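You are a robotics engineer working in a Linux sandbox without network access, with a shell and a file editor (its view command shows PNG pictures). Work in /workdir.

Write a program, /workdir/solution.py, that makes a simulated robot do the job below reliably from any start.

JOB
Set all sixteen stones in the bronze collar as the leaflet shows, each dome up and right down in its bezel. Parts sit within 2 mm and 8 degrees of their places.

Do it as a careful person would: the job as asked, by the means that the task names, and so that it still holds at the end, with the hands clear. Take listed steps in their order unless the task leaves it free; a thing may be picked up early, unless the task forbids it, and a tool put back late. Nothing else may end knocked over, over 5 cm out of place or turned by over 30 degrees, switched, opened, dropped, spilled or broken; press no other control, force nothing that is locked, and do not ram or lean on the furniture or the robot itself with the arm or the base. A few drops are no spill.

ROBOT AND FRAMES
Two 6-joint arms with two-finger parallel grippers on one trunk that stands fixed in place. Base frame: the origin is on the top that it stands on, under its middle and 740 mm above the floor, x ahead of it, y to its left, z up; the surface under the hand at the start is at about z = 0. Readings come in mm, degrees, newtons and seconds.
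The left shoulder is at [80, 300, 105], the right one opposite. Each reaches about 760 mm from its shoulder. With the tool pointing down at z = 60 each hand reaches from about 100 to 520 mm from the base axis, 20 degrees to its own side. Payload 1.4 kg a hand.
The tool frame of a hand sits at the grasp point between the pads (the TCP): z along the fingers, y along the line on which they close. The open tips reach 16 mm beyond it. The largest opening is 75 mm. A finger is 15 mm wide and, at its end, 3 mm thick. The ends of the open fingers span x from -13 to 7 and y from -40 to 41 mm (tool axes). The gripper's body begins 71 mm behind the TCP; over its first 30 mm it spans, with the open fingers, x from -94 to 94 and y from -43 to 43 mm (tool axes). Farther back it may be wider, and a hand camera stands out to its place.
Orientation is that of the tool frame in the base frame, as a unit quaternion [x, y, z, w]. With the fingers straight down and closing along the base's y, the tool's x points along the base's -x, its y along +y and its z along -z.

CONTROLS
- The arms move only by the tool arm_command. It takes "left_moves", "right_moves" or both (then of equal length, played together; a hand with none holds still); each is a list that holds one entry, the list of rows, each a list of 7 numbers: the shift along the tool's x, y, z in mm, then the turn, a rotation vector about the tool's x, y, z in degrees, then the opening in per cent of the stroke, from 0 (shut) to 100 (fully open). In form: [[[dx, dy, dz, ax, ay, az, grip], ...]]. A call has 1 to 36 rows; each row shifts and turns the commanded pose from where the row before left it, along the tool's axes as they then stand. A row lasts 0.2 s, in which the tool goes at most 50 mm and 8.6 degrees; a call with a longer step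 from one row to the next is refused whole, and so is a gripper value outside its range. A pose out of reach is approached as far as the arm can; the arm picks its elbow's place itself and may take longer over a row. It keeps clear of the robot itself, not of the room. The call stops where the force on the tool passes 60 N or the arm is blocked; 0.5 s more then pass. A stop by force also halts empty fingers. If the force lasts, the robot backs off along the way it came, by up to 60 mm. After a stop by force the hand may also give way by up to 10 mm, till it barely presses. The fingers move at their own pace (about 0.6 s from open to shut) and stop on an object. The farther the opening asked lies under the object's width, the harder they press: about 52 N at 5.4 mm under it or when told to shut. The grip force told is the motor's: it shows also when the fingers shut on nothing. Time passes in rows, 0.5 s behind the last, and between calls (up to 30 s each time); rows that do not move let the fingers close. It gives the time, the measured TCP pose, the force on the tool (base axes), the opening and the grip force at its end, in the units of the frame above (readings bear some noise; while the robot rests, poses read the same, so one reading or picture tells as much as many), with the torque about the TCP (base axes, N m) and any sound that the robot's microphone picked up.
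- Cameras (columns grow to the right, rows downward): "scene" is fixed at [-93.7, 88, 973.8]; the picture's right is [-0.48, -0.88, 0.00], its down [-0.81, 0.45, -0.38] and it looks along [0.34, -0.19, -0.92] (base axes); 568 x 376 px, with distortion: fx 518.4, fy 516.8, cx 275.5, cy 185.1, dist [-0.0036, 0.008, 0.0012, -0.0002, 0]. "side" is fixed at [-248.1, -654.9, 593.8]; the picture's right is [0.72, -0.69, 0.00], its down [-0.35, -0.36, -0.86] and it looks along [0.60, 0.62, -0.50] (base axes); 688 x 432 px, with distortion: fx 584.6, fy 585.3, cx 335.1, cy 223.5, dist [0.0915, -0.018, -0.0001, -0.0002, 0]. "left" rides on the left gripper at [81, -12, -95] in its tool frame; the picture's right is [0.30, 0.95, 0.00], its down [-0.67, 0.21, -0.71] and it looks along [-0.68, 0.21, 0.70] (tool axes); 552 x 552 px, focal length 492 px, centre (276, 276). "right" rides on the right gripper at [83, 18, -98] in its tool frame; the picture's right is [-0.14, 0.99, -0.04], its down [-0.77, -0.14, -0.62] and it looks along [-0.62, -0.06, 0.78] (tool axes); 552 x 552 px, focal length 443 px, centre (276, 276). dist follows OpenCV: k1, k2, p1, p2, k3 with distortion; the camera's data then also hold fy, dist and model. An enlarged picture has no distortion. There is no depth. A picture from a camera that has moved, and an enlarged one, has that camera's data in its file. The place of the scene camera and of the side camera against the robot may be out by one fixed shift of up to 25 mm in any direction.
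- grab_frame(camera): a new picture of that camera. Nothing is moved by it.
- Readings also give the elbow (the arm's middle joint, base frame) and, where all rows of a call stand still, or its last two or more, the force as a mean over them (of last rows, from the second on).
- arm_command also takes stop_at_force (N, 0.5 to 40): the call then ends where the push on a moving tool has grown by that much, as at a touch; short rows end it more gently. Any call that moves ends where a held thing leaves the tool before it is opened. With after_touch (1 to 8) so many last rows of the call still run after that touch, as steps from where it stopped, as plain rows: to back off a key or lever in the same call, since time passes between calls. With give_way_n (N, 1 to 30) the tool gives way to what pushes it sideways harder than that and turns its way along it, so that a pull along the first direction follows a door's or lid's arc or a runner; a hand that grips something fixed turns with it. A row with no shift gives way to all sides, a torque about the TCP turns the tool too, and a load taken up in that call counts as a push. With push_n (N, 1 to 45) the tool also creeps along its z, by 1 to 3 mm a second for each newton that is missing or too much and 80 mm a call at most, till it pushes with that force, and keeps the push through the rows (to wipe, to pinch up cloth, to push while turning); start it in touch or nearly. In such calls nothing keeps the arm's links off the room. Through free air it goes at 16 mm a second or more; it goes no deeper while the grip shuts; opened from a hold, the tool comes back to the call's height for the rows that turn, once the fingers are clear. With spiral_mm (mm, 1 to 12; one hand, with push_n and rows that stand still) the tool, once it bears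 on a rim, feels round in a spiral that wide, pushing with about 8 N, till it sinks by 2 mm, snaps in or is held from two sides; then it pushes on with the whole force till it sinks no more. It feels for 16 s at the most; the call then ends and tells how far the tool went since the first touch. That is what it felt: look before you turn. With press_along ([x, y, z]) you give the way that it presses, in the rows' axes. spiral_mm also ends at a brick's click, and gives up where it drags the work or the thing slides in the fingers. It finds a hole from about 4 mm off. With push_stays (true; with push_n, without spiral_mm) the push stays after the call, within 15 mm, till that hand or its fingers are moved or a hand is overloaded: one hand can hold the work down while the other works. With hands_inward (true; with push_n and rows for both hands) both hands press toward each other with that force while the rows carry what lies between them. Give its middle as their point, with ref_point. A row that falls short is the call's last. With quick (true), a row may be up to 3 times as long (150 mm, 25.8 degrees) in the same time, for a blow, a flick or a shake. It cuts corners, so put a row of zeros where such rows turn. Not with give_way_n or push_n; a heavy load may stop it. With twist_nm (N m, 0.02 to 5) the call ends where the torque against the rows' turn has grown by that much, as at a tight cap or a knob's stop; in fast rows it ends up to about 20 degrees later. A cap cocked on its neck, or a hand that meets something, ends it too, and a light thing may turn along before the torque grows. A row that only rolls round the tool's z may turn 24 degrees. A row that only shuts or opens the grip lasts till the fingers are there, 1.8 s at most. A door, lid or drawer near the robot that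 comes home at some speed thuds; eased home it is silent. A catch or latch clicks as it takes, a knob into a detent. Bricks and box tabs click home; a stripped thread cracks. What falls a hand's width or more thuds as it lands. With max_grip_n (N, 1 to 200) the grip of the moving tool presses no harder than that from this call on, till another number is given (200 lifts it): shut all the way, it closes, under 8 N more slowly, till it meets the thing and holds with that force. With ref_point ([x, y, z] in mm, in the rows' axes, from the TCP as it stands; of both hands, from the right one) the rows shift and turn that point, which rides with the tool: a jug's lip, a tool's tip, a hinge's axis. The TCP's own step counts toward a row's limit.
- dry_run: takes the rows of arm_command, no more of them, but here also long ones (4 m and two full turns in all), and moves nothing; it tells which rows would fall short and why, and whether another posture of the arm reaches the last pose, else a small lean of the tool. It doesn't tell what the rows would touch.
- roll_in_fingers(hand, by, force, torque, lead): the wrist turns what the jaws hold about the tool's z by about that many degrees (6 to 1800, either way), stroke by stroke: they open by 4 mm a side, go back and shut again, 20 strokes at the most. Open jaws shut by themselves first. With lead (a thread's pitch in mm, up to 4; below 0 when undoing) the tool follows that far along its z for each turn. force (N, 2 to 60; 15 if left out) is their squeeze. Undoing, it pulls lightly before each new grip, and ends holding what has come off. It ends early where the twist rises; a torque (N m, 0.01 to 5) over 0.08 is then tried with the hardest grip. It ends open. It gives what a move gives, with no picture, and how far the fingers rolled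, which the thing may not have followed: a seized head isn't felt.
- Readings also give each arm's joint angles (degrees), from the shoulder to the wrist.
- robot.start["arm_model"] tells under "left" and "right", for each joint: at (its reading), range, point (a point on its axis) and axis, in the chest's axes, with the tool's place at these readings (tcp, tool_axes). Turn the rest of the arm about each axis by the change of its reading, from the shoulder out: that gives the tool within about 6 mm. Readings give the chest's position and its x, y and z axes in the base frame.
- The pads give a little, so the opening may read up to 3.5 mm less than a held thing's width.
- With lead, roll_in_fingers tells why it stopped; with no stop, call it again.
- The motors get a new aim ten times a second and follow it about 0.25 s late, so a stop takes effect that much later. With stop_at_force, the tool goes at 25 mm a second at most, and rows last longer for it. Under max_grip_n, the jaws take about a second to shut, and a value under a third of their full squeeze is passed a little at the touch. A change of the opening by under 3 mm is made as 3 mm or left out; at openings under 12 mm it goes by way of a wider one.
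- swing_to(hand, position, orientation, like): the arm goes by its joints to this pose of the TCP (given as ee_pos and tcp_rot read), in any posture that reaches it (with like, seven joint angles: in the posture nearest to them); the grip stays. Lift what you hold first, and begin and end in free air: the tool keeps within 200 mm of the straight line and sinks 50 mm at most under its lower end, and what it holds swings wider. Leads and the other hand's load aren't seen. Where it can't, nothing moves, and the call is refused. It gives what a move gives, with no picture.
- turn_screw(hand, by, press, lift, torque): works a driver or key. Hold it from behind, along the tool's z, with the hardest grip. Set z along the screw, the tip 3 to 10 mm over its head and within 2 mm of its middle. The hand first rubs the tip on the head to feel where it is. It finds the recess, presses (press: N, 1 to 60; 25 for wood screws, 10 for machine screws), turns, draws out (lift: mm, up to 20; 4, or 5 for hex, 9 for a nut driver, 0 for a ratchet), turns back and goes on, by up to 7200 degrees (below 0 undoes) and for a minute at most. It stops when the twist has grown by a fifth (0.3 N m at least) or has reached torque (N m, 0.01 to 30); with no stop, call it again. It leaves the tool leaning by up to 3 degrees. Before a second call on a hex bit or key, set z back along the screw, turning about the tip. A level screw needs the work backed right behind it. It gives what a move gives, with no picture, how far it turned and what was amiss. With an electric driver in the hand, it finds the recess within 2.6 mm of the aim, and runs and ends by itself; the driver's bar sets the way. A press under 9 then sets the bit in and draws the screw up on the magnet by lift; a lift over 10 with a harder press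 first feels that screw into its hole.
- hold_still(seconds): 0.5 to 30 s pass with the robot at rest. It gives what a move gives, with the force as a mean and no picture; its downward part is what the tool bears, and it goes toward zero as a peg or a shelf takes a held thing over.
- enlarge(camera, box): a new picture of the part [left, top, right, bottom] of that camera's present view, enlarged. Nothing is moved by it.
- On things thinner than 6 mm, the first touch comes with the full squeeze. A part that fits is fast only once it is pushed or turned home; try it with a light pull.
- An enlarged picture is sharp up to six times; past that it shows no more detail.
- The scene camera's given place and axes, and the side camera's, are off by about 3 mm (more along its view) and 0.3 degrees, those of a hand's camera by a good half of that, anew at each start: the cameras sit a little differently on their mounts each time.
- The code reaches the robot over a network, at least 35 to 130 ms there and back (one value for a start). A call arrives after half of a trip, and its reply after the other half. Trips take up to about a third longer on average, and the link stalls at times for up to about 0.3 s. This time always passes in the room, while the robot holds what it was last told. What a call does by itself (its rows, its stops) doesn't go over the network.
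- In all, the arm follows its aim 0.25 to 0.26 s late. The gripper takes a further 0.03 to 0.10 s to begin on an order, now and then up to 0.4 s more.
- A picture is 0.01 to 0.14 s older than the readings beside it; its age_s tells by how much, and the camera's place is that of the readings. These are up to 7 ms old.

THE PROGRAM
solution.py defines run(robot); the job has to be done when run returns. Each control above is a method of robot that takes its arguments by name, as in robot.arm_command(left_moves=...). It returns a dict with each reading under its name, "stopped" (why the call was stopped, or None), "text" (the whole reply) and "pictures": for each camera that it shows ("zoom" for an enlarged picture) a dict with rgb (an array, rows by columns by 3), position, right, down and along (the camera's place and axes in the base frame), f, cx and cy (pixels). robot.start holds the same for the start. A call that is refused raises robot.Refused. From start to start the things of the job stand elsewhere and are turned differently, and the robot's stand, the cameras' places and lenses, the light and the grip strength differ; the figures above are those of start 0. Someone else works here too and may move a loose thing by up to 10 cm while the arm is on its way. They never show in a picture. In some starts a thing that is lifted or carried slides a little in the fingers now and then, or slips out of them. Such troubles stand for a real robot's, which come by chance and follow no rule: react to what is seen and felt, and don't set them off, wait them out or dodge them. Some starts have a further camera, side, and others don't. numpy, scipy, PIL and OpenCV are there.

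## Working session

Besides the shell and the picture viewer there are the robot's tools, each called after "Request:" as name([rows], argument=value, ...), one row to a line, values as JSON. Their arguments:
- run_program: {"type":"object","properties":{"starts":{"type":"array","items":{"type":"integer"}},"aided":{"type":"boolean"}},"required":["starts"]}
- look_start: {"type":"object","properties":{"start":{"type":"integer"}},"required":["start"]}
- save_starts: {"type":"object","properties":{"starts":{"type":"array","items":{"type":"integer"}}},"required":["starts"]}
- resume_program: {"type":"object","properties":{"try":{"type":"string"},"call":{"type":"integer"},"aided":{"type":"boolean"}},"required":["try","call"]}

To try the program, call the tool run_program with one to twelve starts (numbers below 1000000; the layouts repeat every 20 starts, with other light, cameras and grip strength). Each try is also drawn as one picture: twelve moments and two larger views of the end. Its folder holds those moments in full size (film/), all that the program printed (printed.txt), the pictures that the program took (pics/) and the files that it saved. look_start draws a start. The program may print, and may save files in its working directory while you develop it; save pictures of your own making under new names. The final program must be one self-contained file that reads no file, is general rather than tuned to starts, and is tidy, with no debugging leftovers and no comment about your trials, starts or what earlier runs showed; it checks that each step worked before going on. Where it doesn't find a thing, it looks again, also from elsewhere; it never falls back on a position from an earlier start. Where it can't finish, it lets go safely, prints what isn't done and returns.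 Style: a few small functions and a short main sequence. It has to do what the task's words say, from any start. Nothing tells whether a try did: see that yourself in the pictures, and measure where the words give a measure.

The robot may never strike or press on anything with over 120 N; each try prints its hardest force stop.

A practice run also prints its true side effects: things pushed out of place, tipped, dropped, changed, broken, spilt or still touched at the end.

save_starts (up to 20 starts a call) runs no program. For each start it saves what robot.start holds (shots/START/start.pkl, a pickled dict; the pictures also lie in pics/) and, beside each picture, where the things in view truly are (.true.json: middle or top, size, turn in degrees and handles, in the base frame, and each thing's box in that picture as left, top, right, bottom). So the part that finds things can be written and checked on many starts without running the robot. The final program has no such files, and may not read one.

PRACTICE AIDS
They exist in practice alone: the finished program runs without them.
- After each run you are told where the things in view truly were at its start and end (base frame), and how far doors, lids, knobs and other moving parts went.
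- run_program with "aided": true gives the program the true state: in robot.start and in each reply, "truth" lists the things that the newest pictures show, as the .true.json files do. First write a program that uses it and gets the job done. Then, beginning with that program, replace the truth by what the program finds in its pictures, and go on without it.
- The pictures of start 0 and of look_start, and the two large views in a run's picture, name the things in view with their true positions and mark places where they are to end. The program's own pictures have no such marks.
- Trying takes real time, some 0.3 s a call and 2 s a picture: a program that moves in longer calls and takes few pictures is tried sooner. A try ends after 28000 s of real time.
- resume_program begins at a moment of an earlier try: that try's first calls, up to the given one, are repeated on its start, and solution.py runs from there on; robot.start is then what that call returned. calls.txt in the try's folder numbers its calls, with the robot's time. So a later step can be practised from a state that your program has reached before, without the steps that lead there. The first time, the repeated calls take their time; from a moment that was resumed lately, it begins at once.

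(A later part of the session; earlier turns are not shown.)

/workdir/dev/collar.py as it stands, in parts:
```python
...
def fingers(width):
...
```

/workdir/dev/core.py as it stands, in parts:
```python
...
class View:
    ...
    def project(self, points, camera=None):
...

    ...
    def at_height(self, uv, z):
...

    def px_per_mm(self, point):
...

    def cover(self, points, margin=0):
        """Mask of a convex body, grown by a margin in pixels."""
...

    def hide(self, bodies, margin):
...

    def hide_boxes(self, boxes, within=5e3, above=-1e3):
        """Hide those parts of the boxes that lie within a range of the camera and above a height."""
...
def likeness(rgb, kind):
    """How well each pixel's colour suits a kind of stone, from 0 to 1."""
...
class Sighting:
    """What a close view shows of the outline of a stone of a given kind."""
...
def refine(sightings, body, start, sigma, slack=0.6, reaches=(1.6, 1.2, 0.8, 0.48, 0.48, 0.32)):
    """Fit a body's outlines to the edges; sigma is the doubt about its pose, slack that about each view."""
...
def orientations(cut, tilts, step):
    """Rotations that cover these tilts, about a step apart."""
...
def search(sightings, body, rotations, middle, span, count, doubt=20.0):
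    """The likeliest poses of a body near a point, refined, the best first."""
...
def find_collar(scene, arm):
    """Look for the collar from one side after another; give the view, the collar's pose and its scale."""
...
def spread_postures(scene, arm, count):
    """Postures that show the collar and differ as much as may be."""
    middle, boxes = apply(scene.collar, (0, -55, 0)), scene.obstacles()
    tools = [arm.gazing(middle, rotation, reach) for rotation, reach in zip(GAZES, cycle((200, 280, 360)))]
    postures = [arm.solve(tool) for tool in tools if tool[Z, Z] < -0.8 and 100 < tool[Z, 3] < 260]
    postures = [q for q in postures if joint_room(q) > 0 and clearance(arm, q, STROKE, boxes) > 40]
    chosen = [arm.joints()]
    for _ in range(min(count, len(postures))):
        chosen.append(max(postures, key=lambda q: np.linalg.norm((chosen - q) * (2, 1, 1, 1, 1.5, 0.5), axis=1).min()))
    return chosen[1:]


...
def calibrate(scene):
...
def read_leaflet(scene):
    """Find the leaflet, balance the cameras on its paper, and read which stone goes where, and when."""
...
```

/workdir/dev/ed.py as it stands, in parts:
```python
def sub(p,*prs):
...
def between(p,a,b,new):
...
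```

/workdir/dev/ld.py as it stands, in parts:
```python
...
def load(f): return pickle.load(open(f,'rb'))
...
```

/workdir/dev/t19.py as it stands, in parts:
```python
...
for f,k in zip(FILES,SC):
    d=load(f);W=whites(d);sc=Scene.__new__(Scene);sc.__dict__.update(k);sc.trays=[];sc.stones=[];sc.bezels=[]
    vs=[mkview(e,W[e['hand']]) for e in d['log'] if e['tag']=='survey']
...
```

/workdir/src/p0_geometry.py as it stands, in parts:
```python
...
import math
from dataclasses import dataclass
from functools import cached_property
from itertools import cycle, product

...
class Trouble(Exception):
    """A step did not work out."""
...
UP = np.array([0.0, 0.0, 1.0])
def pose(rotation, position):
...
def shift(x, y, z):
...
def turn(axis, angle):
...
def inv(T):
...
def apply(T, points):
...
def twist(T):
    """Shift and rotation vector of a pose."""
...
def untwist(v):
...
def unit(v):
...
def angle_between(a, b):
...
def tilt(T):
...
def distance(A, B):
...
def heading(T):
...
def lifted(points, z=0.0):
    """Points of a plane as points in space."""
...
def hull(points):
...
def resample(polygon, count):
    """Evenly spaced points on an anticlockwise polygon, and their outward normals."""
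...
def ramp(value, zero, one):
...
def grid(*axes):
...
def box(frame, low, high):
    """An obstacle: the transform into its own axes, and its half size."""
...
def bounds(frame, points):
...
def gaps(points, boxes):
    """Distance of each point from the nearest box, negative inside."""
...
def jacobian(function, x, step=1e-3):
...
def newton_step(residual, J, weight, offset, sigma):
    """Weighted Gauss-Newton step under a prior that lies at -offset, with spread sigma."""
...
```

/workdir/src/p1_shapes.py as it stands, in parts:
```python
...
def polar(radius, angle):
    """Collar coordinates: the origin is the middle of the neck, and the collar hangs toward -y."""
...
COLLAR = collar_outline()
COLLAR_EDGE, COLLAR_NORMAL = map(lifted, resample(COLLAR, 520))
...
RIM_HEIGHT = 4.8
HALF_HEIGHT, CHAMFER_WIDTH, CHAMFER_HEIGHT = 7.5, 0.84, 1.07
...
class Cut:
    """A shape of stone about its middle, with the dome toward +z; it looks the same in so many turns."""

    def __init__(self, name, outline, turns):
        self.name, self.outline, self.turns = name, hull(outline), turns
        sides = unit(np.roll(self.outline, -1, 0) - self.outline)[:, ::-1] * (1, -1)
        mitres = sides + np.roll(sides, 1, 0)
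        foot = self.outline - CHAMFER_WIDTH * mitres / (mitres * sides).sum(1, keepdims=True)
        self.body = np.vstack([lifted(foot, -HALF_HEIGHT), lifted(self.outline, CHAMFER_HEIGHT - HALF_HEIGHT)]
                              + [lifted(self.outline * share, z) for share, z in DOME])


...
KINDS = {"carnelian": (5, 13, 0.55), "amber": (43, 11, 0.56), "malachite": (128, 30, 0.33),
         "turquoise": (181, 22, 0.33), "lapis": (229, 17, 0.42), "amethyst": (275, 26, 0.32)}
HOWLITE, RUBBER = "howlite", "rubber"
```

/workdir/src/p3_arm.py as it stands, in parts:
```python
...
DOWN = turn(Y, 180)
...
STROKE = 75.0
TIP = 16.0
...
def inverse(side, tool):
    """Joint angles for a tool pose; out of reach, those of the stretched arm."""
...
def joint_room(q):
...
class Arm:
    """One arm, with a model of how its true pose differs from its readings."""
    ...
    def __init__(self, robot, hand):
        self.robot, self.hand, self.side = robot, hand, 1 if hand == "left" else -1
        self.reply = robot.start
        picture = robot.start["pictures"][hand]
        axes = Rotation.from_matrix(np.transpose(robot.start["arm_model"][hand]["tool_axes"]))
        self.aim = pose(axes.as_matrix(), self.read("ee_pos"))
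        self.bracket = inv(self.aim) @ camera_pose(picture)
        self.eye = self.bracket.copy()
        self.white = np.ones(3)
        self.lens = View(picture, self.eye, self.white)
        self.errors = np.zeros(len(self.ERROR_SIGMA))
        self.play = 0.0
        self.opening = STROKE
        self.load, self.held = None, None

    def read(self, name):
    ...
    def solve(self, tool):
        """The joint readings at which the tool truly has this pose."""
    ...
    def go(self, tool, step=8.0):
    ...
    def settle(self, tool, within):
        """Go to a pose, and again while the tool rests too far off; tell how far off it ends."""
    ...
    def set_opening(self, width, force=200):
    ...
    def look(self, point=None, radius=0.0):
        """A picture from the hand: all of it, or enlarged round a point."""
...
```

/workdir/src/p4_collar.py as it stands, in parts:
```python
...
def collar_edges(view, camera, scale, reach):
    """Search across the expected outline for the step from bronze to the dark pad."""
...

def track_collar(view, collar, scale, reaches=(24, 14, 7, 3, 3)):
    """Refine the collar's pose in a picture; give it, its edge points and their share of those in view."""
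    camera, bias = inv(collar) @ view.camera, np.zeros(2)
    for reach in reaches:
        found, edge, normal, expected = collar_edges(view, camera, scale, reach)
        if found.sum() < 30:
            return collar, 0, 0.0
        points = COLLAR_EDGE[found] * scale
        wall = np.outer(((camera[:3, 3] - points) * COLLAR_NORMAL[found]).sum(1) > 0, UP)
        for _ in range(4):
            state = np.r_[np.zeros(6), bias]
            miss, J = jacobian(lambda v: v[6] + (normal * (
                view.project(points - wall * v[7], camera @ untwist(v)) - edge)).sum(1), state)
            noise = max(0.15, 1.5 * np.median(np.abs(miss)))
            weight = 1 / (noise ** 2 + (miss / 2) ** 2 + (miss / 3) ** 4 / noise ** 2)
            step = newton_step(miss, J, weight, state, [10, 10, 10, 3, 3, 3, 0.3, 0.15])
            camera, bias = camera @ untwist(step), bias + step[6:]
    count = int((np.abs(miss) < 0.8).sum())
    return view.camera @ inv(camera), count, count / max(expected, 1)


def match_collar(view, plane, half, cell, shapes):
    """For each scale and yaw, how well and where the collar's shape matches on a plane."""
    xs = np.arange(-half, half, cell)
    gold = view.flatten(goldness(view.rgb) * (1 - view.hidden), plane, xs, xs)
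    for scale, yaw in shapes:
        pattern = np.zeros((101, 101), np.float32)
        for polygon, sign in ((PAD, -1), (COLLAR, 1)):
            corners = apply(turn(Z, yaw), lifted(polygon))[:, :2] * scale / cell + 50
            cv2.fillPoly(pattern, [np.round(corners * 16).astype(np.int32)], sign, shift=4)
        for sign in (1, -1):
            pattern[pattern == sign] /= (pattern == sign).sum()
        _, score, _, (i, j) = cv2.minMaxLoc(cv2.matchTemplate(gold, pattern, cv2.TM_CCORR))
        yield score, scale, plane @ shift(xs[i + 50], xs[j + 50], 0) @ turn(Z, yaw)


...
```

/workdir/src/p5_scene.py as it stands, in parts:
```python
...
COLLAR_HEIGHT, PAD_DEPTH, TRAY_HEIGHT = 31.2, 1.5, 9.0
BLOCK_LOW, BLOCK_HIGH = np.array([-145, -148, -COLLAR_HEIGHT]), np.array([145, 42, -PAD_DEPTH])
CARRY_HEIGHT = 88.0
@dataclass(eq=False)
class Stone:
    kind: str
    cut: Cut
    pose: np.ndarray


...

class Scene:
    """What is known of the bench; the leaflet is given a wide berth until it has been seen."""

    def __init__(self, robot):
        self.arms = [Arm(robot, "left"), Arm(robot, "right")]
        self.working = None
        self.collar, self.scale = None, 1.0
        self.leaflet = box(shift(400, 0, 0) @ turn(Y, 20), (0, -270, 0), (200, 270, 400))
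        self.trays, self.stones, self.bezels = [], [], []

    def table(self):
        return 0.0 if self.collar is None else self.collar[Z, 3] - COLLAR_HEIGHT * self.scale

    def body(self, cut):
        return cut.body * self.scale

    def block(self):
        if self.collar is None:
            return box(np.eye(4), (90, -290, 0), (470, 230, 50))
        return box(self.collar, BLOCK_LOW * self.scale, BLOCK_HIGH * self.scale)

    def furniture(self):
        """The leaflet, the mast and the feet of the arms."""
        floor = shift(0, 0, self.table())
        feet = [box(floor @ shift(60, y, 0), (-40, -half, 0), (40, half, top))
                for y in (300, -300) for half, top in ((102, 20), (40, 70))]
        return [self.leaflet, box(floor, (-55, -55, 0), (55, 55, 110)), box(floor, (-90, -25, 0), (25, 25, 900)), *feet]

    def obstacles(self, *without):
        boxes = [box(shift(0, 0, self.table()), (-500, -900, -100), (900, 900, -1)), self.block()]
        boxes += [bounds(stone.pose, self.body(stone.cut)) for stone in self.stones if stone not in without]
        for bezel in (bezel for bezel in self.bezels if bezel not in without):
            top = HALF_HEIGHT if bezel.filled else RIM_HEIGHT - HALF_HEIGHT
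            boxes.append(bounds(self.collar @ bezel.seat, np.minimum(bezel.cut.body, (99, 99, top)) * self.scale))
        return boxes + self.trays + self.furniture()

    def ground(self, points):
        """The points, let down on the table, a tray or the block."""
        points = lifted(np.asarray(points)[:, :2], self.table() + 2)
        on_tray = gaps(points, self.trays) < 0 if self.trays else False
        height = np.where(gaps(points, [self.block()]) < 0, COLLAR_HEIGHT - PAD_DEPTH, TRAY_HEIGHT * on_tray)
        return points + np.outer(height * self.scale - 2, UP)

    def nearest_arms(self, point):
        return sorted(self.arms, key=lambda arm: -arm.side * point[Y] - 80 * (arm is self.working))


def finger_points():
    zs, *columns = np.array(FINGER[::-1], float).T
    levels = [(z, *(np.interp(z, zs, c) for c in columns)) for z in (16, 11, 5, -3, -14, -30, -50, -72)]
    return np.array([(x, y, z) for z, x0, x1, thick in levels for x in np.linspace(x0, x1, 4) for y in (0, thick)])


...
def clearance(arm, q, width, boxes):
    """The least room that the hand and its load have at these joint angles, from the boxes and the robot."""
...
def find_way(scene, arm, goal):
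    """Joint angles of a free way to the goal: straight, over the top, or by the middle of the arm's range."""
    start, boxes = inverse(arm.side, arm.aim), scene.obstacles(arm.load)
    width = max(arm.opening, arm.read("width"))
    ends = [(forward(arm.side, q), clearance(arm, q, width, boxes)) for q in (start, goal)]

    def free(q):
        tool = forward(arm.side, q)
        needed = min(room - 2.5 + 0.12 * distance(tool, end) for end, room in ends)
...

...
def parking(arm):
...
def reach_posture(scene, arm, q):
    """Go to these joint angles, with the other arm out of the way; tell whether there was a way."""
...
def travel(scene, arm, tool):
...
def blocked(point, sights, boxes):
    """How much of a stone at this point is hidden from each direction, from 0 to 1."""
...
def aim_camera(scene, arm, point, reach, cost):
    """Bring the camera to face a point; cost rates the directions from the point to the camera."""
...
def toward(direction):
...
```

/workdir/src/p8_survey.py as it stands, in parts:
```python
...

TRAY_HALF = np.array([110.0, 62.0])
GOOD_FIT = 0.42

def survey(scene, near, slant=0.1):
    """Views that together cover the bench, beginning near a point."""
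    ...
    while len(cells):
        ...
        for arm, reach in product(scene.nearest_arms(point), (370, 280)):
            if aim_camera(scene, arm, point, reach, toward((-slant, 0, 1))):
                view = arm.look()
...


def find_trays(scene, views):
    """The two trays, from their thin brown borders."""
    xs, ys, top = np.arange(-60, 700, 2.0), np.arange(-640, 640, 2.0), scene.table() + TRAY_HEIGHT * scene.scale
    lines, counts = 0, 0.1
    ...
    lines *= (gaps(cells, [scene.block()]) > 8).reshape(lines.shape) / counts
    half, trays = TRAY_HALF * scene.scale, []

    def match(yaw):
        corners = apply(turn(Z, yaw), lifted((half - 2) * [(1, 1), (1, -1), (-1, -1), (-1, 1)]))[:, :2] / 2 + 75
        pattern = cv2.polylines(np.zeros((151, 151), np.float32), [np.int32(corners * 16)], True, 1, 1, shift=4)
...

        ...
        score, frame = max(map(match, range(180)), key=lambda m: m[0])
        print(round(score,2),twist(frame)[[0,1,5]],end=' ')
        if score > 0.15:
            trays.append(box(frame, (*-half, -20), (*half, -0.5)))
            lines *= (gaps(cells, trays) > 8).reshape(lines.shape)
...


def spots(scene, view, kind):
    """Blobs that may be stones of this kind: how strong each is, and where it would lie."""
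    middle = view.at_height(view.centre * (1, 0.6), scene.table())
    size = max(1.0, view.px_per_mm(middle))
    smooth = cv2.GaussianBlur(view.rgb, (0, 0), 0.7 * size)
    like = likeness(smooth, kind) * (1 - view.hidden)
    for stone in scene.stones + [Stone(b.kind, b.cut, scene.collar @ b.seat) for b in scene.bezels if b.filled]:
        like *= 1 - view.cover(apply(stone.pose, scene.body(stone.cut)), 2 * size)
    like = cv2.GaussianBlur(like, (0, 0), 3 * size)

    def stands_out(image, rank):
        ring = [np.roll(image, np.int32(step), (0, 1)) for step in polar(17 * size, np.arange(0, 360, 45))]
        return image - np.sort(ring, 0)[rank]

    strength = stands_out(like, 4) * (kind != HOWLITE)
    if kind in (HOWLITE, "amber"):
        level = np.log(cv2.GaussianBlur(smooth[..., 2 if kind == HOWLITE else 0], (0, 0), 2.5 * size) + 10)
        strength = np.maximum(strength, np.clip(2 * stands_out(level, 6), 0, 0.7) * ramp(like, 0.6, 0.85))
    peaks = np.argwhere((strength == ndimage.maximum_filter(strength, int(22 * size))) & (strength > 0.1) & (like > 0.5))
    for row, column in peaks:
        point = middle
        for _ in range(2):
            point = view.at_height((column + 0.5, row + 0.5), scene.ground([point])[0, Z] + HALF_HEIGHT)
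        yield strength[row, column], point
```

```bash
cd /workdir && python - <<'E'
import sys;sys.path.insert(0,'dev')
from ed import *
sub('p1_shapes.py',
('''    """A shape of stone about its middle, with the dome toward +z; it looks the same in so many turns."""

    def __init__(self, name, outline, turns):
        self.name, self.outline, self.turns = name, hull(outline), turns
''','''    """A shape of stone about its middle, with the dome toward +z; it looks the same in so many turns."""

    def __init__(self, name, outline, turns):
        self.name, self.outline, self.turns = name, hull(outline), turns
        self.waist = self.outline[self.outline[:, X] > self.outline[:, X].max() - 0.01, Y].mean()
'''))
between('p4_collar.py','def track_collar','def match_collar','''def track_collar(view, collar, scale, reaches=(24, 14, 7, 3, 3), doubt=30.0):
    """Refine the collar's pose in a picture; give it, its edge points and their share of those in view."""
    start, state = inv(collar) @ view.camera, np.zeros(8)
    sigma = [doubt] * 3 + [doubt / 5] * 3 + [0.3, 0.15]
    for reach in reaches:
        camera = start @ untwist(state)
        found, edge, normal, expected = collar_edges(view, camera, scale, reach)
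        if found.sum() < 25:
            return collar, 0, 0.0
        points = COLLAR_EDGE[found] * scale
        wall = np.outer(((camera[:3, 3] - points) * COLLAR_NORMAL[found]).sum(1) > 0, UP)
        for _ in range(4):
            miss, J = jacobian(lambda v: v[6] + (normal * (
                view.project(points - wall * v[7], start @ untwist(v)) - edge)).sum(1), state)
            noise = max(0.15, 1.5 * np.median(np.abs(miss)))
            weight = 1 / (noise ** 2 + (miss / 2) ** 2 + (miss / 3) ** 4 / noise ** 2)
            state = state + newton_step(miss, J, weight, state, sigma)
    count = int((np.abs(miss) < 0.8).sum())
    return view.camera @ inv(start @ untwist(state)), count, count / max(expected, 1)


''')
between('p5_scene.py','class Scene','def finger_points','''class Scene:
    """What is known of the bench; the leaflet is given a wide berth until it has been seen."""

    def __init__(self, robot):
        self.arms = [Arm(robot, "left"), Arm(robot, "right")]
        self.working = None
        self.collar, self.scale = None, 1.0
        self.leaflet = box(shift(400, 0, 0) @ turn(Y, 20), (0, -270, 0), (200, 270, 400))
        self.trays, self.stones, self.bezels = [], [], []
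        self.last_handled = np.array([300.0, 0, 0])

    def table(self):
        return 0.0 if self.collar is None else self.collar[Z, 3] - COLLAR_HEIGHT * self.scale

    def body(self, cut):
        return cut.body * self.scale

    def bodies(self):
        """The bodies of all known stones: loose, set or held."""
        places = [(stone.cut, stone.pose) for stone in self.stones]
        places += [(bezel.cut, self.collar @ bezel.seat) for bezel in self.bezels if bezel.filled]
        places += [(arm.load.cut, arm.tool() @ arm.load.pose) for arm in self.arms if arm.load]
        return [apply(place, self.body(cut)) for cut, place in places]

    def block(self):
        if self.collar is None:
            return box(np.eye(4), (90, -290, 0), (470, 230, 50))
        return box(self.collar, BLOCK_LOW * self.scale, BLOCK_HIGH * self.scale)

    def furniture(self):
        """The leaflet, the mast and the feet of the arms."""
        floor = shift(0, 0, self.table())
        feet = [box(floor @ shift(60, y, 0), (-40, -half, 0), (40, half, top))
                for y in (300, -300) for half, top in ((102, 20), (40, 70))]
        return [self.leaflet, box(floor, (-55, -55, 0), (55, 55, 110)), box(floor, (-90, -25, 0), (25, 25, 900)), *feet]

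    def obstacles(self, *without):
        boxes = [box(shift(0, 0, self.table()), (-500, -900, -100), (900, 900, -1)), self.block()]
        boxes += [bounds(stone.pose, self.body(stone.cut)) for stone in self.stones if stone not in without]
        for bezel in (bezel for bezel in self.bezels if bezel not in without):
            top = HALF_HEIGHT if bezel.filled else RIM_HEIGHT - HALF_HEIGHT
            boxes.append(bounds(self.collar @ bezel.seat, np.minimum(bezel.cut.body, (99, 99, top)) * self.scale))
        return boxes + self.trays + self.furniture()

    def ground(self, points):
        """The points, let down on the table, a tray or the block."""
        points = lifted(np.asarray(points)[:, :2], self.table() + 2)
        on_block, on_tray = gaps(points, [self.block()]) < 0, gaps(points, [self.block()] + self.trays) < 0
        height = np.where(on_block, (COLLAR_HEIGHT - PAD_DEPTH) * self.scale, TRAY_HEIGHT * on_tray)
        return points + np.outer(height - 2, UP)

    def nearest_arms(self, point):
        return sorted(self.arms, key=lambda arm: -arm.side * point[Y] - 80 * (arm is self.working))

    def misses(self, kind):
        """Whether fewer loose stones of this kind are known than are still to be set."""
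        wanted = Counter(bezel.cut for bezel in self.bezels if bezel.kind == kind and not bezel.filled)
        return bool(wanted - Counter(stone.cut for stone in self.stones if stone.kind == kind))


''')
sub('p5_scene.py',('scene.obstacles(arm.load)','scene.obstacles()'),
('''class Stone:
''','''class Stone:
    """A loose stone; while it is held, its pose is in the tool's axes."""
'''))
sub('p0_geometry.py',('from dataclasses import','from collections import Counter\nfrom contextlib import suppress\nfrom dataclasses import'),('from itertools import cycle, product','from itertools import cycle, islice, product'),('import cached_property','import cache, cached_property'))
sub('p3_arm.py',('self.load, self.held = None, None','self.load = None'))
sub('p8_survey.py',('[110.0, 62.0]','[115.0, 65.0]'),(' + TRAY_HEIGHT * scene.scale',' + TRAY_HEIGHT'),
('    half, trays = TRAY_HALF * scene.scale, []','    trays = []'),('(half - 2)','(TRAY_HALF - 2)'),
("        print(round(score,2),twist(frame)[[0,1,5]],end=' ')\n",''),('(*-half, -20), (*half, -0.5)','(*-TRAY_HALF, -20), (*TRAY_HALF, -1)'))
between('p8_survey.py','def spots',None,'''def spots(scene, view, kind):
    """Blobs that may be stones of this kind: how strong each is, and where it would lie."""
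    middle = view.at_height(np.multiply(view.hidden.shape[::-1], (0.5, 0.4)), scene.table())
    size = max(1.0, view.px_per_mm(middle))
    smooth = cv2.GaussianBlur(view.rgb, (0, 0), 0.7 * size)
    like = likeness(smooth, kind) * (1 - view.hidden)
    for body in scene.bodies():
        like *= 1 - view.cover(body, 2 * size)
    like = cv2.GaussianBlur(like, (0, 0), 3 * size)

    def stands_out(image, rank):
        ring = [ndimage.shift(image, step, order=0, mode="nearest") for step in polar(17 * size, np.arange(0, 360, 45))]
        return image - np.sort(ring, 0)[rank]

    strength = stands_out(like, 4) * (kind != HOWLITE) * ramp(cv2.blur(like, (int(80 * size),) * 2), 0.5, 0.1)
    if kind in (HOWLITE, "amber"):
        level = np.log(cv2.GaussianBlur(smooth[..., 2 if kind == HOWLITE else 0], (0, 0), 2.5 * size) + 10)
        strength = np.maximum(strength, 0.5 * np.tanh(4 * stands_out(level, 6)) * ramp(like, 0.6, 0.85))
    peaks = np.argwhere((strength == ndimage.maximum_filter(strength, int(22 * size))) & (strength > 0.1) & (like > 0.5))
    for row, column in peaks:
        line = view.at_height((column + 0.5, row + 0.5), scene.table() + np.arange(44.0, 6, -1)[:, None])
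        yield strength[row, column], line[np.argmax(line[:, Z] <= scene.ground(line)[:, Z] + HALF_HEIGHT)]


def sight(scene, arm, kind, point, radius=26):
    """A close view of a stone, in which what lies before it is masked."""
    view = arm.look(point, radius)
    eye = view.camera[:3, 3]
    away = math.dist(eye, point)
    view.hide_boxes([scene.block()] + scene.trays + scene.furniture(), away, scene.ground([point])[0, Z] + 3)
    view.hide([body for body in scene.bodies()
               if 8 < math.dist(body.mean(0), point) < 70 and math.dist(body.mean(0), eye) < away], 0.5)
    return Sighting(view, kind, point)


def sight_anew(scene, kind, point, slant, earlier):
    """A close view at about this slant, from a side that the earlier ones don't show; or None."""
    def cost(sights):
        repeats = sum(np.maximum(0, 70 - angle_between(sights, s.view.camera[:3, 3] - point)) for s in earlier)
        return np.abs(angle_between(sights, UP) - slant) + 0.7 * repeats + 60 * blocked(point, sights, scene.obstacles())

    for arm, reach in product(scene.nearest_arms(point), (200, 270)):
        if aim_camera(scene, arm, point, reach, cost):
            return sight(scene, arm, kind, point, 32 if earlier else 38)
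    return None


def turned_apart(cut, A, B):
    """The angle between two poses of a stone, where its symmetries don't count."""
    turns = (A @ turn(Z, 360 * i / cut.turns) for i in range(cut.turns))
    return math.degrees(math.acos(min(1, max(np.sum(T[:3, :3] * B[:3, :3]) - 1 for T in turns) / 2)))


def fit_cut(scene, sightings, cut, point):
    """Poses in which a stone of this cut may lie near a point."""
    body = scene.body(cut)
    upright = search(sightings, body, orientations(cut, [0], 8), point, (8, 8, 8), 2, 1.0)
    for fit in upright:
        fit.score += 0.03
    fits = upright + search(sightings, body, orientations(cut, range(18, 181, 18), 18), point, (6, 6, 6), 16)
    best = max(fits, key=lambda fit: fit.score).pose
    tumbled = [pose(best[:3, :3], 0) @ turn(axis, angle) for axis in (X, Y) for angle in (90, 180, 270)]
    return fits + search(sightings, body, tumbled, best[:3, 3], (2, 2, 2), 6)


def inspect(scene, kind, point):
    """Look at a spot from several sides, and note the stone if one of this kind lies there."""
    sightings, best = [], None
    for slant in (15, 55, 55, 40, 40):
        sighting = sight_anew(scene, kind, point, slant, sightings)
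        if sighting is None:
            break
        sightings.append(sighting)
        if len(sightings) == 1:
            near = [place for _, place in spots(scene, sighting.view, kind) if math.dist(place[:2], point[:2]) < 22]
            point = min(near, key=lambda place: math.dist(place, point), default=point)
        if len(sightings) >= 3:
            fits = [(fit, cut) for cut in {bezel.cut for bezel in scene.bezels if bezel.kind == kind}
                    for fit in fit_cut(scene, sightings, cut, point)]
            best, cut = max(fits, key=lambda pair: pair[0].score)
            rival = max(fit.score for fit, other in fits if other is not cut or turned_apart(cut, fit.pose, best.pose) > 20)
            if best.score < GOOD_FIT - 0.12 or best.score > max(GOOD_FIT, rival) + 0.08:
                break
            point = best.pose[:3, 3]
    if best is None or best.score < GOOD_FIT:
        return
    if all(math.dist(body.mean(0), best.pose[:3, 3]) > 9 for body in scene.bodies()):
        scene.stones.append(Stone(kind, cut, best.pose))


def examine(scene, views, kind, least, tried):
    """Inspect the strongest untried spots in these views while stones of this kind are missing."""
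    for _ in range(6):
        if not scene.misses(kind):
            return
        fresh = [(strength, point) for view in views for strength, point in spots(scene, view, kind)
                 if strength > least and 60 < point[X] < 600 and abs(point[Y]) < 600
                 and all(math.dist(point[:2], old[:2]) > 10 for old in tried)]
        if not fresh:
            return
        tried.append(max(fresh, key=lambda spot: spot[0])[1])
        inspect(scene, kind, tried[-1])


def take_stock(scene):
    """Find the trays and the loose stones."""
    views = list(survey(scene, np.array([250, 400 * scene.working.side])))
    scene.trays = find_trays(scene, views)
    for kind in (*KINDS, HOWLITE):
        examine(scene, views, kind, 0.1, [])


def find_again(scene, kind):
    """Search for the missing stones of a kind, from where one was handled last outward, then from other sides."""
    near = scene.ground([scene.last_handled])[0] + HALF_HEIGHT * UP
    inspect(scene, kind, near)
    for side in ((-0.1, 0, 1), (-0.3, 0.5, 1), (-0.3, -0.5, 1)):
        views, tried, sweep = [], [], survey(scene, near, side)
        while scene.misses(kind) and (view := next(sweep, None)):
            views.append(view)
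            examine(scene, [view], kind, 0.3 if kind == HOWLITE else 0.5, tried)
        examine(scene, views, kind, 0.1, tried)


''')
sub('p8_survey.py',('def survey(scene, near, slant=0.1):','def survey(scene, near, side=(-0.1, 0, 1)):'),('toward((-slant, 0, 1))','toward(side)'))
open('src/p9a_plan.py','w').write('''# ---------------------------------------------------------------- planning

HOVER = 22.0
PICK_GAP, RELEASE_GAP = 9.0, 5.0
TIP_MIDDLE, TIP_HALF = 1.0, 6.0


@dataclass(eq=False)
class Hold:
    """The tool's pose in a stone's axes; slant is its angle from the dome's axis."""
    tool: np.ndarray
    width: float
    slant: float
    cost: float
    can_set: bool


@dataclass
class Move:
    cost: float
    arm: Arm
    stone: Stone
    hold: Hold


@cache
def holds(cut, scale):
    """All the ways to hold a stone, those from the dome's side first."""
    waist, found = shift(0, cut.waist * scale, 0), []
    points, normals = resample(cut.outline - (0, cut.waist), 360)
    for axes in [turn(Z, spin) for spin in range(0, 360, 15)] + [turn(X, 90), turn(X, -90)]:
        closing, by_sides = axes[:3, Y], axes[Z, Z] > 0.5
        width = 2 * np.abs(apply(inv(waist), cut.body * scale) @ closing).max()
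        wedge = by_sides * max(angle_between(normals[np.argmax(unit(points) @ way)], way)
                               for way in (closing[:2], -closing[:2]))
        for pitch in range(-180, 180, 5) if wedge < 32 else ():
            rotation = axes @ turn(Y, pitch)
            slant = tilt(rotation)
            shallow = min(1.5, 2 - TIP_HALF * math.sin(math.radians(slant))) if slant < 21 else 1.5
            for depth, can_set in ((shallow, wedge < 6 and slant < 21), (4.5, False)):
                tool = waist @ rotation @ DOWN @ shift(-TIP_MIDDLE, 0, depth - TIP)
                found.append(Hold(tool, width, slant, slant + 0.4 * wedge + 0.7 * width - depth, can_set))
    return sorted(found, key=lambda hold: hold.cost)


def backed_off(tool, height):
    """The tool, raised in the plane of its pads."""
    return shift(*height * unit(UP - tool[Z, Y] * tool[:3, Y])) @ tool


def awkwardness(arm, tool, width, boxes, least=1.0):
    """How cramped it is to come down to this pose and leave again; infinite if it can't be done."""
    if tool[Z, Z] > -0.7 or abs(tool[Z, Y]) > 0.55 or joint_room(inverse(arm.side, tool)) < -6:
        return math.inf
    cost = 25 * abs(tool[Z, Y])
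    for height in (0, HOVER):
        q = arm.solve(backed_off(tool, height))
        if joint_room(q) < least or (room := clearance(arm, q, width, boxes)) < least:
            return math.inf
        cost += 2 * max(0, 4 - room) + 0.3 * max(0, 12 - joint_room(q)) + 0.01 * abs(q[5])
    return cost


def best_seat(scene, arm, bezel, grip, width, least=1.0):
    """Of the turns in which a stone fits its bezel, the handiest for this grip: its cost and the seat."""
    boxes = scene.obstacles(bezel, *(s for s in scene.stones if distance(s.pose, scene.collar @ bezel.seat) < 10))
    seats = [bezel.seat @ turn(Z, spin) for spin in range(0, 360, max(30, 360 // bezel.cut.turns))]
    costs = [awkwardness(arm, scene.collar @ seat @ grip, width + RELEASE_GAP, boxes, least) for seat in seats]
    return min(costs), seats[np.argmin(costs)]


def best_move(scene, stone, lying, bezel=None, slant=180, least=1.0):
    """The best way to take up a stone that lies so; with a bezel, one in which it can be set at once."""
    boxes, best = scene.obstacles(stone), Move(math.inf, None, stone, None)
    for hold, arm in product(holds(stone.cut, scene.scale), scene.nearest_arms(lying[:3, 3])):
        if hold.cost + 3 > best.cost:
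            break
        if hold.slant <= slant and (hold.can_set or not bezel):
            cost = hold.cost + awkwardness(arm, lying @ hold.tool, hold.width + PICK_GAP, boxes, least)
            if bezel and cost < best.cost:
                cost += best_seat(scene, arm, bezel, hold.tool, hold.width)[0]
            if cost < best.cost:
                best = Move(cost, arm, stone, hold)
    return best if best.arm else None


def free_places(scene, near):
    """Level places with room for a stone, the nearest first."""
    places = scene.ground(grid(np.arange(110, 440, 10), np.arange(-340, 341, 10)))
    taken = [bounds(stone.pose, scene.body(stone.cut)) for stone in scene.stones] + scene.furniture()
    free = gaps(places + 5 * UP, taken) > 36
    for step in lifted(polar(27, np.arange(0, 360, 30))):
        free &= np.abs(scene.ground(places + step) - places)[:, Z] < 1
    outline = np.float32(apply(scene.collar, lifted(COLLAR * scene.scale))[:, :2])
    chosen = []
    for place in sorted(places[free], key=lambda place: math.dist(place, near)):
        if all(math.dist(place, other) > 38 for other in chosen) and cv2.pointPolygonTest(outline, place[:2], True) < -30:
            chosen.append(place)
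    return chosen


def resting(body, rotation):
    """The pose in which a body, turned so, touches the ground under the origin."""
    return pose(rotation[:3, :3], -(body @ rotation[Z, :3]).min() * UP)


def releases(body, held):
    """Poses from which a held stone settles on its foot, side or dome, each with the pose that it settles in."""
    options = []
    for pitch in range(-40, 41, 5):
        released = resting(body, turn(Y, pitch) @ DOWN @ held)
        lean = (tilt(released) + 45) % 90 - 45
        settled = resting(body, untwist(np.r_[0, 0, 0, lean * unit(np.cross(released[:3, Z], UP))]) @ released)
        if abs(lean) < 29:
            options.append((tilt(settled) + abs(lean) + released[Z, 3] + 0.1 * abs(pitch), released, settled))
    return [option[1:] for option in sorted(options, key=lambda option: option[0])]


def put_downs(scene, arm, near):
    """Ways to put the held stone down, the more upright the sooner: the tool's pose, and how the stone will lie."""
    boxes, places, held = scene.obstacles(), free_places(scene, near), arm.load.pose
    for (released, settled), place in product(releases(scene.body(arm.load.cut), held), places):
        facing = math.degrees(math.atan2(place[Y] - 300 * arm.side, place[X] - 60))
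        for yaw in (0, 30, -30, 60, -60, 90, -90):
            frame = shift(*place) @ turn(Z, facing + yaw)
            if awkwardness(arm, frame @ released @ inv(held), arm.read("width") + 12, boxes, 0.5) < 12:
                yield frame @ released @ inv(held), frame @ settled


def helps(scene, stone, lying, bezel):
    """Whether a stone that lies so can be set, or be turned further toward upright."""
    if tilt(lying) < 45:
        return best_move(scene, stone, lying, bezel, 11, 3.0) is not None
    return best_move(scene, stone, lying, slant=tilt(lying) - 33) is not None


''')
open('src/p9b_handle.py','w').write('''# ---------------------------------------------------------------- handling stones

GRIP_FORCE = 25
SEAT_PLAY, SEAT_TURN = 1.4, 6.0


def spot_stone(scene, arm, stone, expected, span, doubt):
    """The fit of a stone near its expected pose, in one close view."""
    sighting = sight(scene, arm, stone.kind, expected[:3, 3])
    body, sigma = scene.body(stone.cut), [1.5, 1.5, 1.0] + [doubt] * 3
    turns = [pose(expected[:3, :3], 0) @ untwist(np.r_[0, 0, 0, v]) for v in grid(*[(0, -2 * doubt, 2 * doubt)] * 3)]
    fits = search([sighting], body, turns, expected[:3, 3], (span, span, 0), 3, doubt)
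    fits = [refine([sighting], body, start, sigma, 0.01) for start in [expected] + [fit.pose for fit in fits]]
    return max(fits, key=lambda fit: fit.score + 0.05 * (fit is fits[0]))


def holding(arm):
    return arm.opening == 0 and arm.read("width") > 8


def check_load(scene, arm):
    """See how the stone sits in the fingers."""
    if not holding(arm):
        raise Trouble("the stone is not in the fingers")
    for span, doubt in ((3, 4), (6, 10)):
        fit = spot_stone(scene, arm, arm.load, arm.tool() @ arm.load.pose, span, doubt)
        if fit.score > GOOD_FIT:
            arm.load.pose = inv(arm.tool()) @ fit.pose
            return


def pick(scene, move):
    arm, stone, grip = move.arm, move.stone, move.hold.tool
    arm.opening = move.hold.width + PICK_GAP
    scene.last_handled = stone.pose[:3, 3]
    try:
        travel(scene, arm, backed_off(stone.pose @ grip, HOVER))
    finally:
        scene.stones.remove(stone)
    arm.set_opening(arm.opening)
    fit = spot_stone(scene, arm, stone, stone.pose, 4, 2)
    if fit.seen > 0.4:
        if fit.score < GOOD_FIT:
            raise Trouble("the stone no longer lies as it did")
        stone.pose = fit.pose
    arm.settle(backed_off(stone.pose @ grip, 12), 1.5)
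    arm.go(backed_off(stone.pose @ grip, 3), 5)
    if arm.settle(stone.pose @ grip, 1.0) > 3:
        raise Trouble("the fingers did not get round the stone")
    arm.set_opening(0, GRIP_FORCE)
    arm.load = Stone(stone.kind, stone.cut, inv(arm.tool()) @ stone.pose)
    if not holding(arm) or arm.read("width") > move.hold.width + 3:
        let_go(arm)
        raise Trouble("the fingers missed the stone")
    arm.go(shift(0, 0, 30) @ arm.tool(), 8)
    check_load(scene, arm)


def let_go(arm, gap=12.0):
    arm.load = None
    arm.set_opening(arm.read("width") + gap)
    tool = arm.tool()
    arm.go(backed_off(tool, 12), 4)
    arm.go(backed_off(tool, HOVER + 4))


def put_down(scene, arm, bezel=None):
    """Lay the held stone on a free place; with a bezel, so that it is a step nearer to being set."""
    near = arm.tool()[:3, 3] * (1, 0.5, 0) if bezel else np.array([280, 220 * arm.side, 0])
    helpful = (tool for tool, lying in islice(put_downs(scene, arm, near), 400)
               if bezel and helps(scene, arm.load, lying, bezel))
    for tool in islice(chain(helpful, (tool for tool, _ in put_downs(scene, arm, near))), 12):
        if reach_posture(scene, arm, arm.solve(backed_off(tool, HOVER))):
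            scene.last_handled = (tool @ arm.load.pose)[:3, 3]
            for height in (8, 3, 0.5, 0):
                arm.go(backed_off(tool, height), 4)
            let_go(arm)
            return
    raise Trouble("there is no place to put the stone down")


def seen_collar(scene, arm):
    """The collar's pose as this hand's camera sees it from where it is."""
    view = arm.look()
    view.hide(scene.bodies(), 1.5)
    collar, _, share = track_collar(view, scene.collar, scene.scale, (14, 7, 3, 3), 1.0)
    if share < 0.6:
        raise Trouble("the collar is not seen where it was")
    return collar


def relocate_collar(scene, arm):
    _, collar, _ = find_collar(scene, arm)
    level = shift(*collar[:2, 3], scene.collar[Z, 3]) @ turn(Z, heading(collar))
    if distance(level, scene.collar) > 2.5 or abs(heading(inv(level) @ scene.collar)) > 1:
        scene.collar = level


def hover_over(scene, arm, bezel):
    """Carry the held stone over its bezel; give the seat that it is turned for."""
    cost, seat = best_seat(scene, arm, bezel, inv(arm.load.pose), arm.read("width"), -1.5)
    if cost == math.inf:
        raise Trouble("the stone can't be set as it is held")
    travel(scene, arm, shift(0, 0, HOVER) @ scene.collar @ seat @ inv(arm.load.pose))
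    return seat


def seating_pose(scene, arm, seat):
    """The pose of the tool that seats the stone, from a fresh look at the stone and the collar."""
    check_load(scene, arm)
    return seen_collar(scene, arm) @ seat @ inv(arm.load.pose)


def set_stone(scene, arm, bezel):
    try:
        seat = hover_over(scene, arm, bezel)
        goal = seating_pose(scene, arm, seat)
    except Trouble:
        check_load(scene, arm)
        relocate_collar(scene, arm)
        seat = hover_over(scene, arm, bezel)
        goal = seating_pose(scene, arm, seat)
    for nudge in [(0, 0), (0, 0), *polar(1.3, np.array([0, 180, 90, 270]))]:
        arm.go(shift(0, 0, 10) @ goal, 5)
        arm.settle(shift(0, 0, 7) @ goal, 1.0)
        goal = seating_pose(scene, arm, seat)
        arm.settle(shift(*nudge, 6) @ goal, 0.8)
        for height in (3, 0, -1.5):
            arm.go(shift(*nudge, height) @ goal, 2)
        if arm.tool()[Z, 3] - goal[Z, 3] < 2.7:
            break
    else:
        raise Trouble("the stone does not go into its bezel")
    scene.last_handled = (scene.collar @ seat)[:3, 3]
    let_go(arm, RELEASE_GAP)
    arm.set_opening(45)
    bezel.filled = is_seated(scene, bezel, [sight_bezel(scene, arm, bezel, seen_collar(scene, arm))])


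def sight_bezel(scene, arm, bezel, collar):
    """A close view of a bezel's stone, with the camera's pose in the collar's axes."""
    sighting = sight(scene, arm, bezel.kind, (collar @ bezel.seat)[:3, 3])
    sighting.view.camera = inv(collar) @ sighting.view.camera
    return sighting


def is_seated(scene, bezel, sightings):
    fits = [refine(sightings, scene.body(bezel.cut), bezel.seat, (0.7, 0.7, 1.5, 4, 4, 4), 0.3, reaches)
            for reaches in ((1.6, 1.2, 0.8, 0.48, 0.32), (0.8, 0.48, 0.48, 0.32))]
    fit = max(fits, key=lambda fit: fit.score)
    return (fit.score > 0.3 and distance(fit.pose, bezel.seat) < SEAT_PLAY
            and turned_apart(bezel.cut, fit.pose, bezel.seat) < SEAT_TURN)


def recover(scene):
    """After a mishap: get the hand clear, and lay down what it still holds."""
    arm = scene.working
    if arm.load and not holding(arm):
        scene.last_handled, arm.load = (arm.tool() @ arm.load.pose)[:3, 3], None
    with suppress(Trouble):
        arm.go(backed_off(arm.tool(), max(5, scene.table() + CARRY_HEIGHT - arm.tool()[Z, 3])))
    if arm.load:
        with suppress(Trouble):
            put_down(scene, arm)


def advance(scene, bezel):
    """One move toward filling a bezel: set its stone, or else turn it, pass it over, or make room round it."""
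    if scene.misses(bezel.kind):
        find_again(scene, bezel.kind)
    stones = [stone for stone in scene.stones if (stone.kind, stone.cut) == (bezel.kind, bezel.cut)]
    if not stones:
        raise Trouble("the stone was not found")
    neighbours = [other for other in scene.stones if any(distance(other.pose, s.pose) < 45 for s in stones)]
    for candidates, target, least in ((stones, bezel, 1), (stones, None, 1), (neighbours, None, 1), (stones, None, -2)):
        moves = [best_move(scene, stone, stone.pose, target, least=least) for stone in candidates]
        if any(moves):
            move = min(filter(None, moves), key=lambda move: move.cost)
            pick(scene, move)
            if target:
                set_stone(scene, move.arm, bezel)
            else:
                put_down(scene, move.arm, bezel if move.stone in stones else None)
            return
    scene.stones = [stone for stone in scene.stones if stone not in neighbours]
    raise Trouble("the stone can't be reached")


def fill(scene, bezel):
    for _ in range(10):
        if bezel.filled:
            return
        try:
            advance(scene, bezel)
        except Trouble as trouble:
            print(f"{bezel.kind} {bezel.cut.name}: {trouble}")
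            recover(scene)


def check_collar(scene):
    """Look at every bezel from two sides, and note which ones hold their stone right down."""
    middle, sightings = apply(scene.collar, (0, -55, 0)), {bezel: [] for bezel in scene.bezels if bezel.filled}
    for arm in scene.nearest_arms(np.zeros(3)):
        arm.opening = STROKE
        if any(aim_camera(scene, arm, middle, reach, toward((-0.3, 0.8 * arm.side, 1))) for reach in (300, 360)):
            collar = seen_collar(scene, arm)
            for bezel, seen in sightings.items():
                seen.append(sight_bezel(scene, arm, bezel, collar))
    for bezel, seen in sightings.items():
        bezel.filled = is_seated(scene, bezel, seen)


def run(robot):
    scene = Scene(robot)
    try:
        calibrate(scene)
        read_leaflet(scene)
        take_stock(scene)
        for _ in range(2):
            for bezel in scene.bezels:
                fill(scene, bezel)
            check_collar(scene)
            if all(bezel.filled for bezel in scene.bezels):
                break
    except Trouble as trouble:
        print(f"Stopped: {trouble}.")
    with suppress(Trouble):
        travel(scene, scene.working, parking(scene.working))
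    left = [f"{bezel.kind} {bezel.cut.name}" for bezel in scene.bezels if not bezel.filled]
    print(f"Not set: {', '.join(left) or 'all stones'}." if left or not scene.bezels else "All sixteen stones are set.")
''')
sub('p0_geometry.py',('import cycle, islice','import chain, cycle, islice'))
E
sh build.sh; sed -i 's/sc.bezels=\[\]/sc.bezels=[];sc.arms=[]/' dev/t19.py; python dev/t19.py
```

```text
0.8 0.963
   carn [0.9, 0.9] F [] 0   ambe [0.67, 0.81, 0.84] F [0.58, 0.18, 0.17] 3   mala [0.83, 0.83, 0.84, 0.93] F [0.81, 0.81] 2   turq [0.91, 0.98] F [] 0   lapi [0.86, 0.87, 0.94, 0.97] F [0.86, 0.56, 0.43, 0.39] 5   amet [0.93, 0.99] F [] 0   howl [0.38] F [0.3, 0.28, 0.27, 0.23] 19
0.8 1.064
   carn [0.76, 0.79, 0.83, 0.84] F [] 0   ambe [0.75, 0.76, 0.78, 0.8] F [0.44, 0.38, 0.34, 0.26] 7   mala [0.8, 0.82, 0.82, 0.91] F [0.87, 0.82] 2   turq [0.72, 0.76, 0.97, 0.98] F [] 0   lapi [0.73, 0.87, 0.88, 0.9] F [0.79, 0.7, 0.62, 0.57] 6   amet [0.84, 0.98] F [0.78] 1   howl [0.39, 0.42] F [0.48, 0.44, 0.44, 0.43] 54
0.9 1.011
   carn [0.83, 0.94, 0.98] F [] 0   ambe [0.68, 0.74, 0.76] F [0.6, 0.45, 0.36, 0.32] 20   mala [0.77, 0.82, 0.88, 0.89] F [] 0   turq [0.88, 0.94, 0.96, 0.98] F [] 0   lapi [0.82, 0.88, 0.89, 0.9] F [0.53] 1   amet [0.88, 0.88, 0.9, 0.92] F [0.58] 1   howl [0.41, 0.46] F [0.37, 0.34, 0.31, 0.3] 33
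0.9 0.935
   carn [0.84, 0.85, 0.9, 0.93] F [] 0   ambe [0.78, 0.8, 0.82, 0.85] F [0.92, 0.69, 0.66, 0.65] 12   mala [0.8, 0.82, 0.83, 0.87] F [0.82, 0.78, 0.69] 3   turq [0.92, 0.94, 0.96, 0.96] F [] 0   lapi [0.86, 0.87, 0.89, 0.93] F [0.48, 0.18] 2   amet [0.93, 0.93, 0.95, 0.97] F [] 0   howl [0.44] F [0.34, 0.33, 0.33, 0.32] 28
0.8 0.962
   carn [0.77, 0.87] F [0.9] 1   ambe [0.56, 0.57, 0.65] F [0.29] 1   mala [0.72, 0.89] F [0.73] 1   turq [0.96] F [] 0   lapi [0.87, 0.94, 0.97, 0.97] F [0.8, 0.71, 0.54, 0.53] 7   amet [0.62, 0.92, 0.95, 0.96] F [] 0   howl [] F [0.44, 0.42, 0.37, 0.37] 20
0.9 1.054
   carn [0.86, 0.87, 0.87] F [0.96, 0.83] 2   ambe [0.63, 0.71, 0.72, 0.81] F [0.49, 0.49, 0.46, 0.42] 16   mala [0.84, 0.87, 0.9, 0.91] F [0.97, 0.84, 0.77, 0.76] 4   turq [0.9, 0.91, 0.96, 0.96] F [] 0   lapi [0.63, 0.66, 0.87, 0.94] F [0.95, 0.24, 0.22, 0.22] 6   amet [0.76, 0.93, 0.93, 0.96] F [] 0   howl [0.33, 0.42, 0.45] F [0.45, 0.44, 0.4, 0.37] 28
0.8 1.058
   carn [0.86, 0.97] F [] 0   ambe [0.67, 0.76, 0.84, 0.98] F [0.63, 0.49, 0.48, 0.46] 11   mala [0.69, 0.73, 0.77, 0.81] F [0.81, 0.8] 2   turq [0.65, 0.84, 0.89, 0.89] F [] 0   lapi [0.82, 0.89, 0.92, 0.95] F [] 0   amet [0.9, 0.96, 0.97] F [] 0   howl [0.41, 0.47] F [0.42, 0.41, 0.32, 0.29] 33
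0.8 0.928
   carn [0.8, 0.85] F [] 0   ambe [0.88, 0.88, 0.92] F [0.5, 0.48, 0.35, 0.33] 26   mala [0.86, 0.88] F [] 0   turq [0.69, 0.91, 0.98] F [] 0   lapi [0.97, 0.98, 0.98] F [0.79, 0.77, 0.44, 0.4] 9   amet [0.85, 0.91] F [] 0   howl [0.41] F [0.33, 0.33, 0.3, 0.3] 20
```

```bash
cd /workdir && head -8 runs/009_start2/calls.txt | cut -c1-200; ls runs/009_start2/pics | head -14; ls runs/009_start2/pics | wc -l; grep -c enlarge runs/009_start2/calls.txt; du -sh runs; df -h /workdir | tail -1; free -g | head -2; nproc
```

```text
1 2.0 s arm_command
2 4.0 s arm_command
3 8.9 s arm_command
4 9.0 s enlarge
5 11.3 s arm_command
6 11.4 s enlarge
7 13.4 s arm_command
8 13.4 s enlarge
000_left.json
000_left.png
000_right.json
000_right.png
000_scene.json
000_scene.png
000_side.json
000_side.png
005_zoom.json
005_zoom.png
007_zoom.json
007_zoom.png
009_zoom.json
009_zoom.png
246
114
927M	runs
/dev/vda        252G  2.5G   79G   4% /
               total        used        free      shared  buff/cache   available
Mem:               3           0           3           0           0           3
2
```

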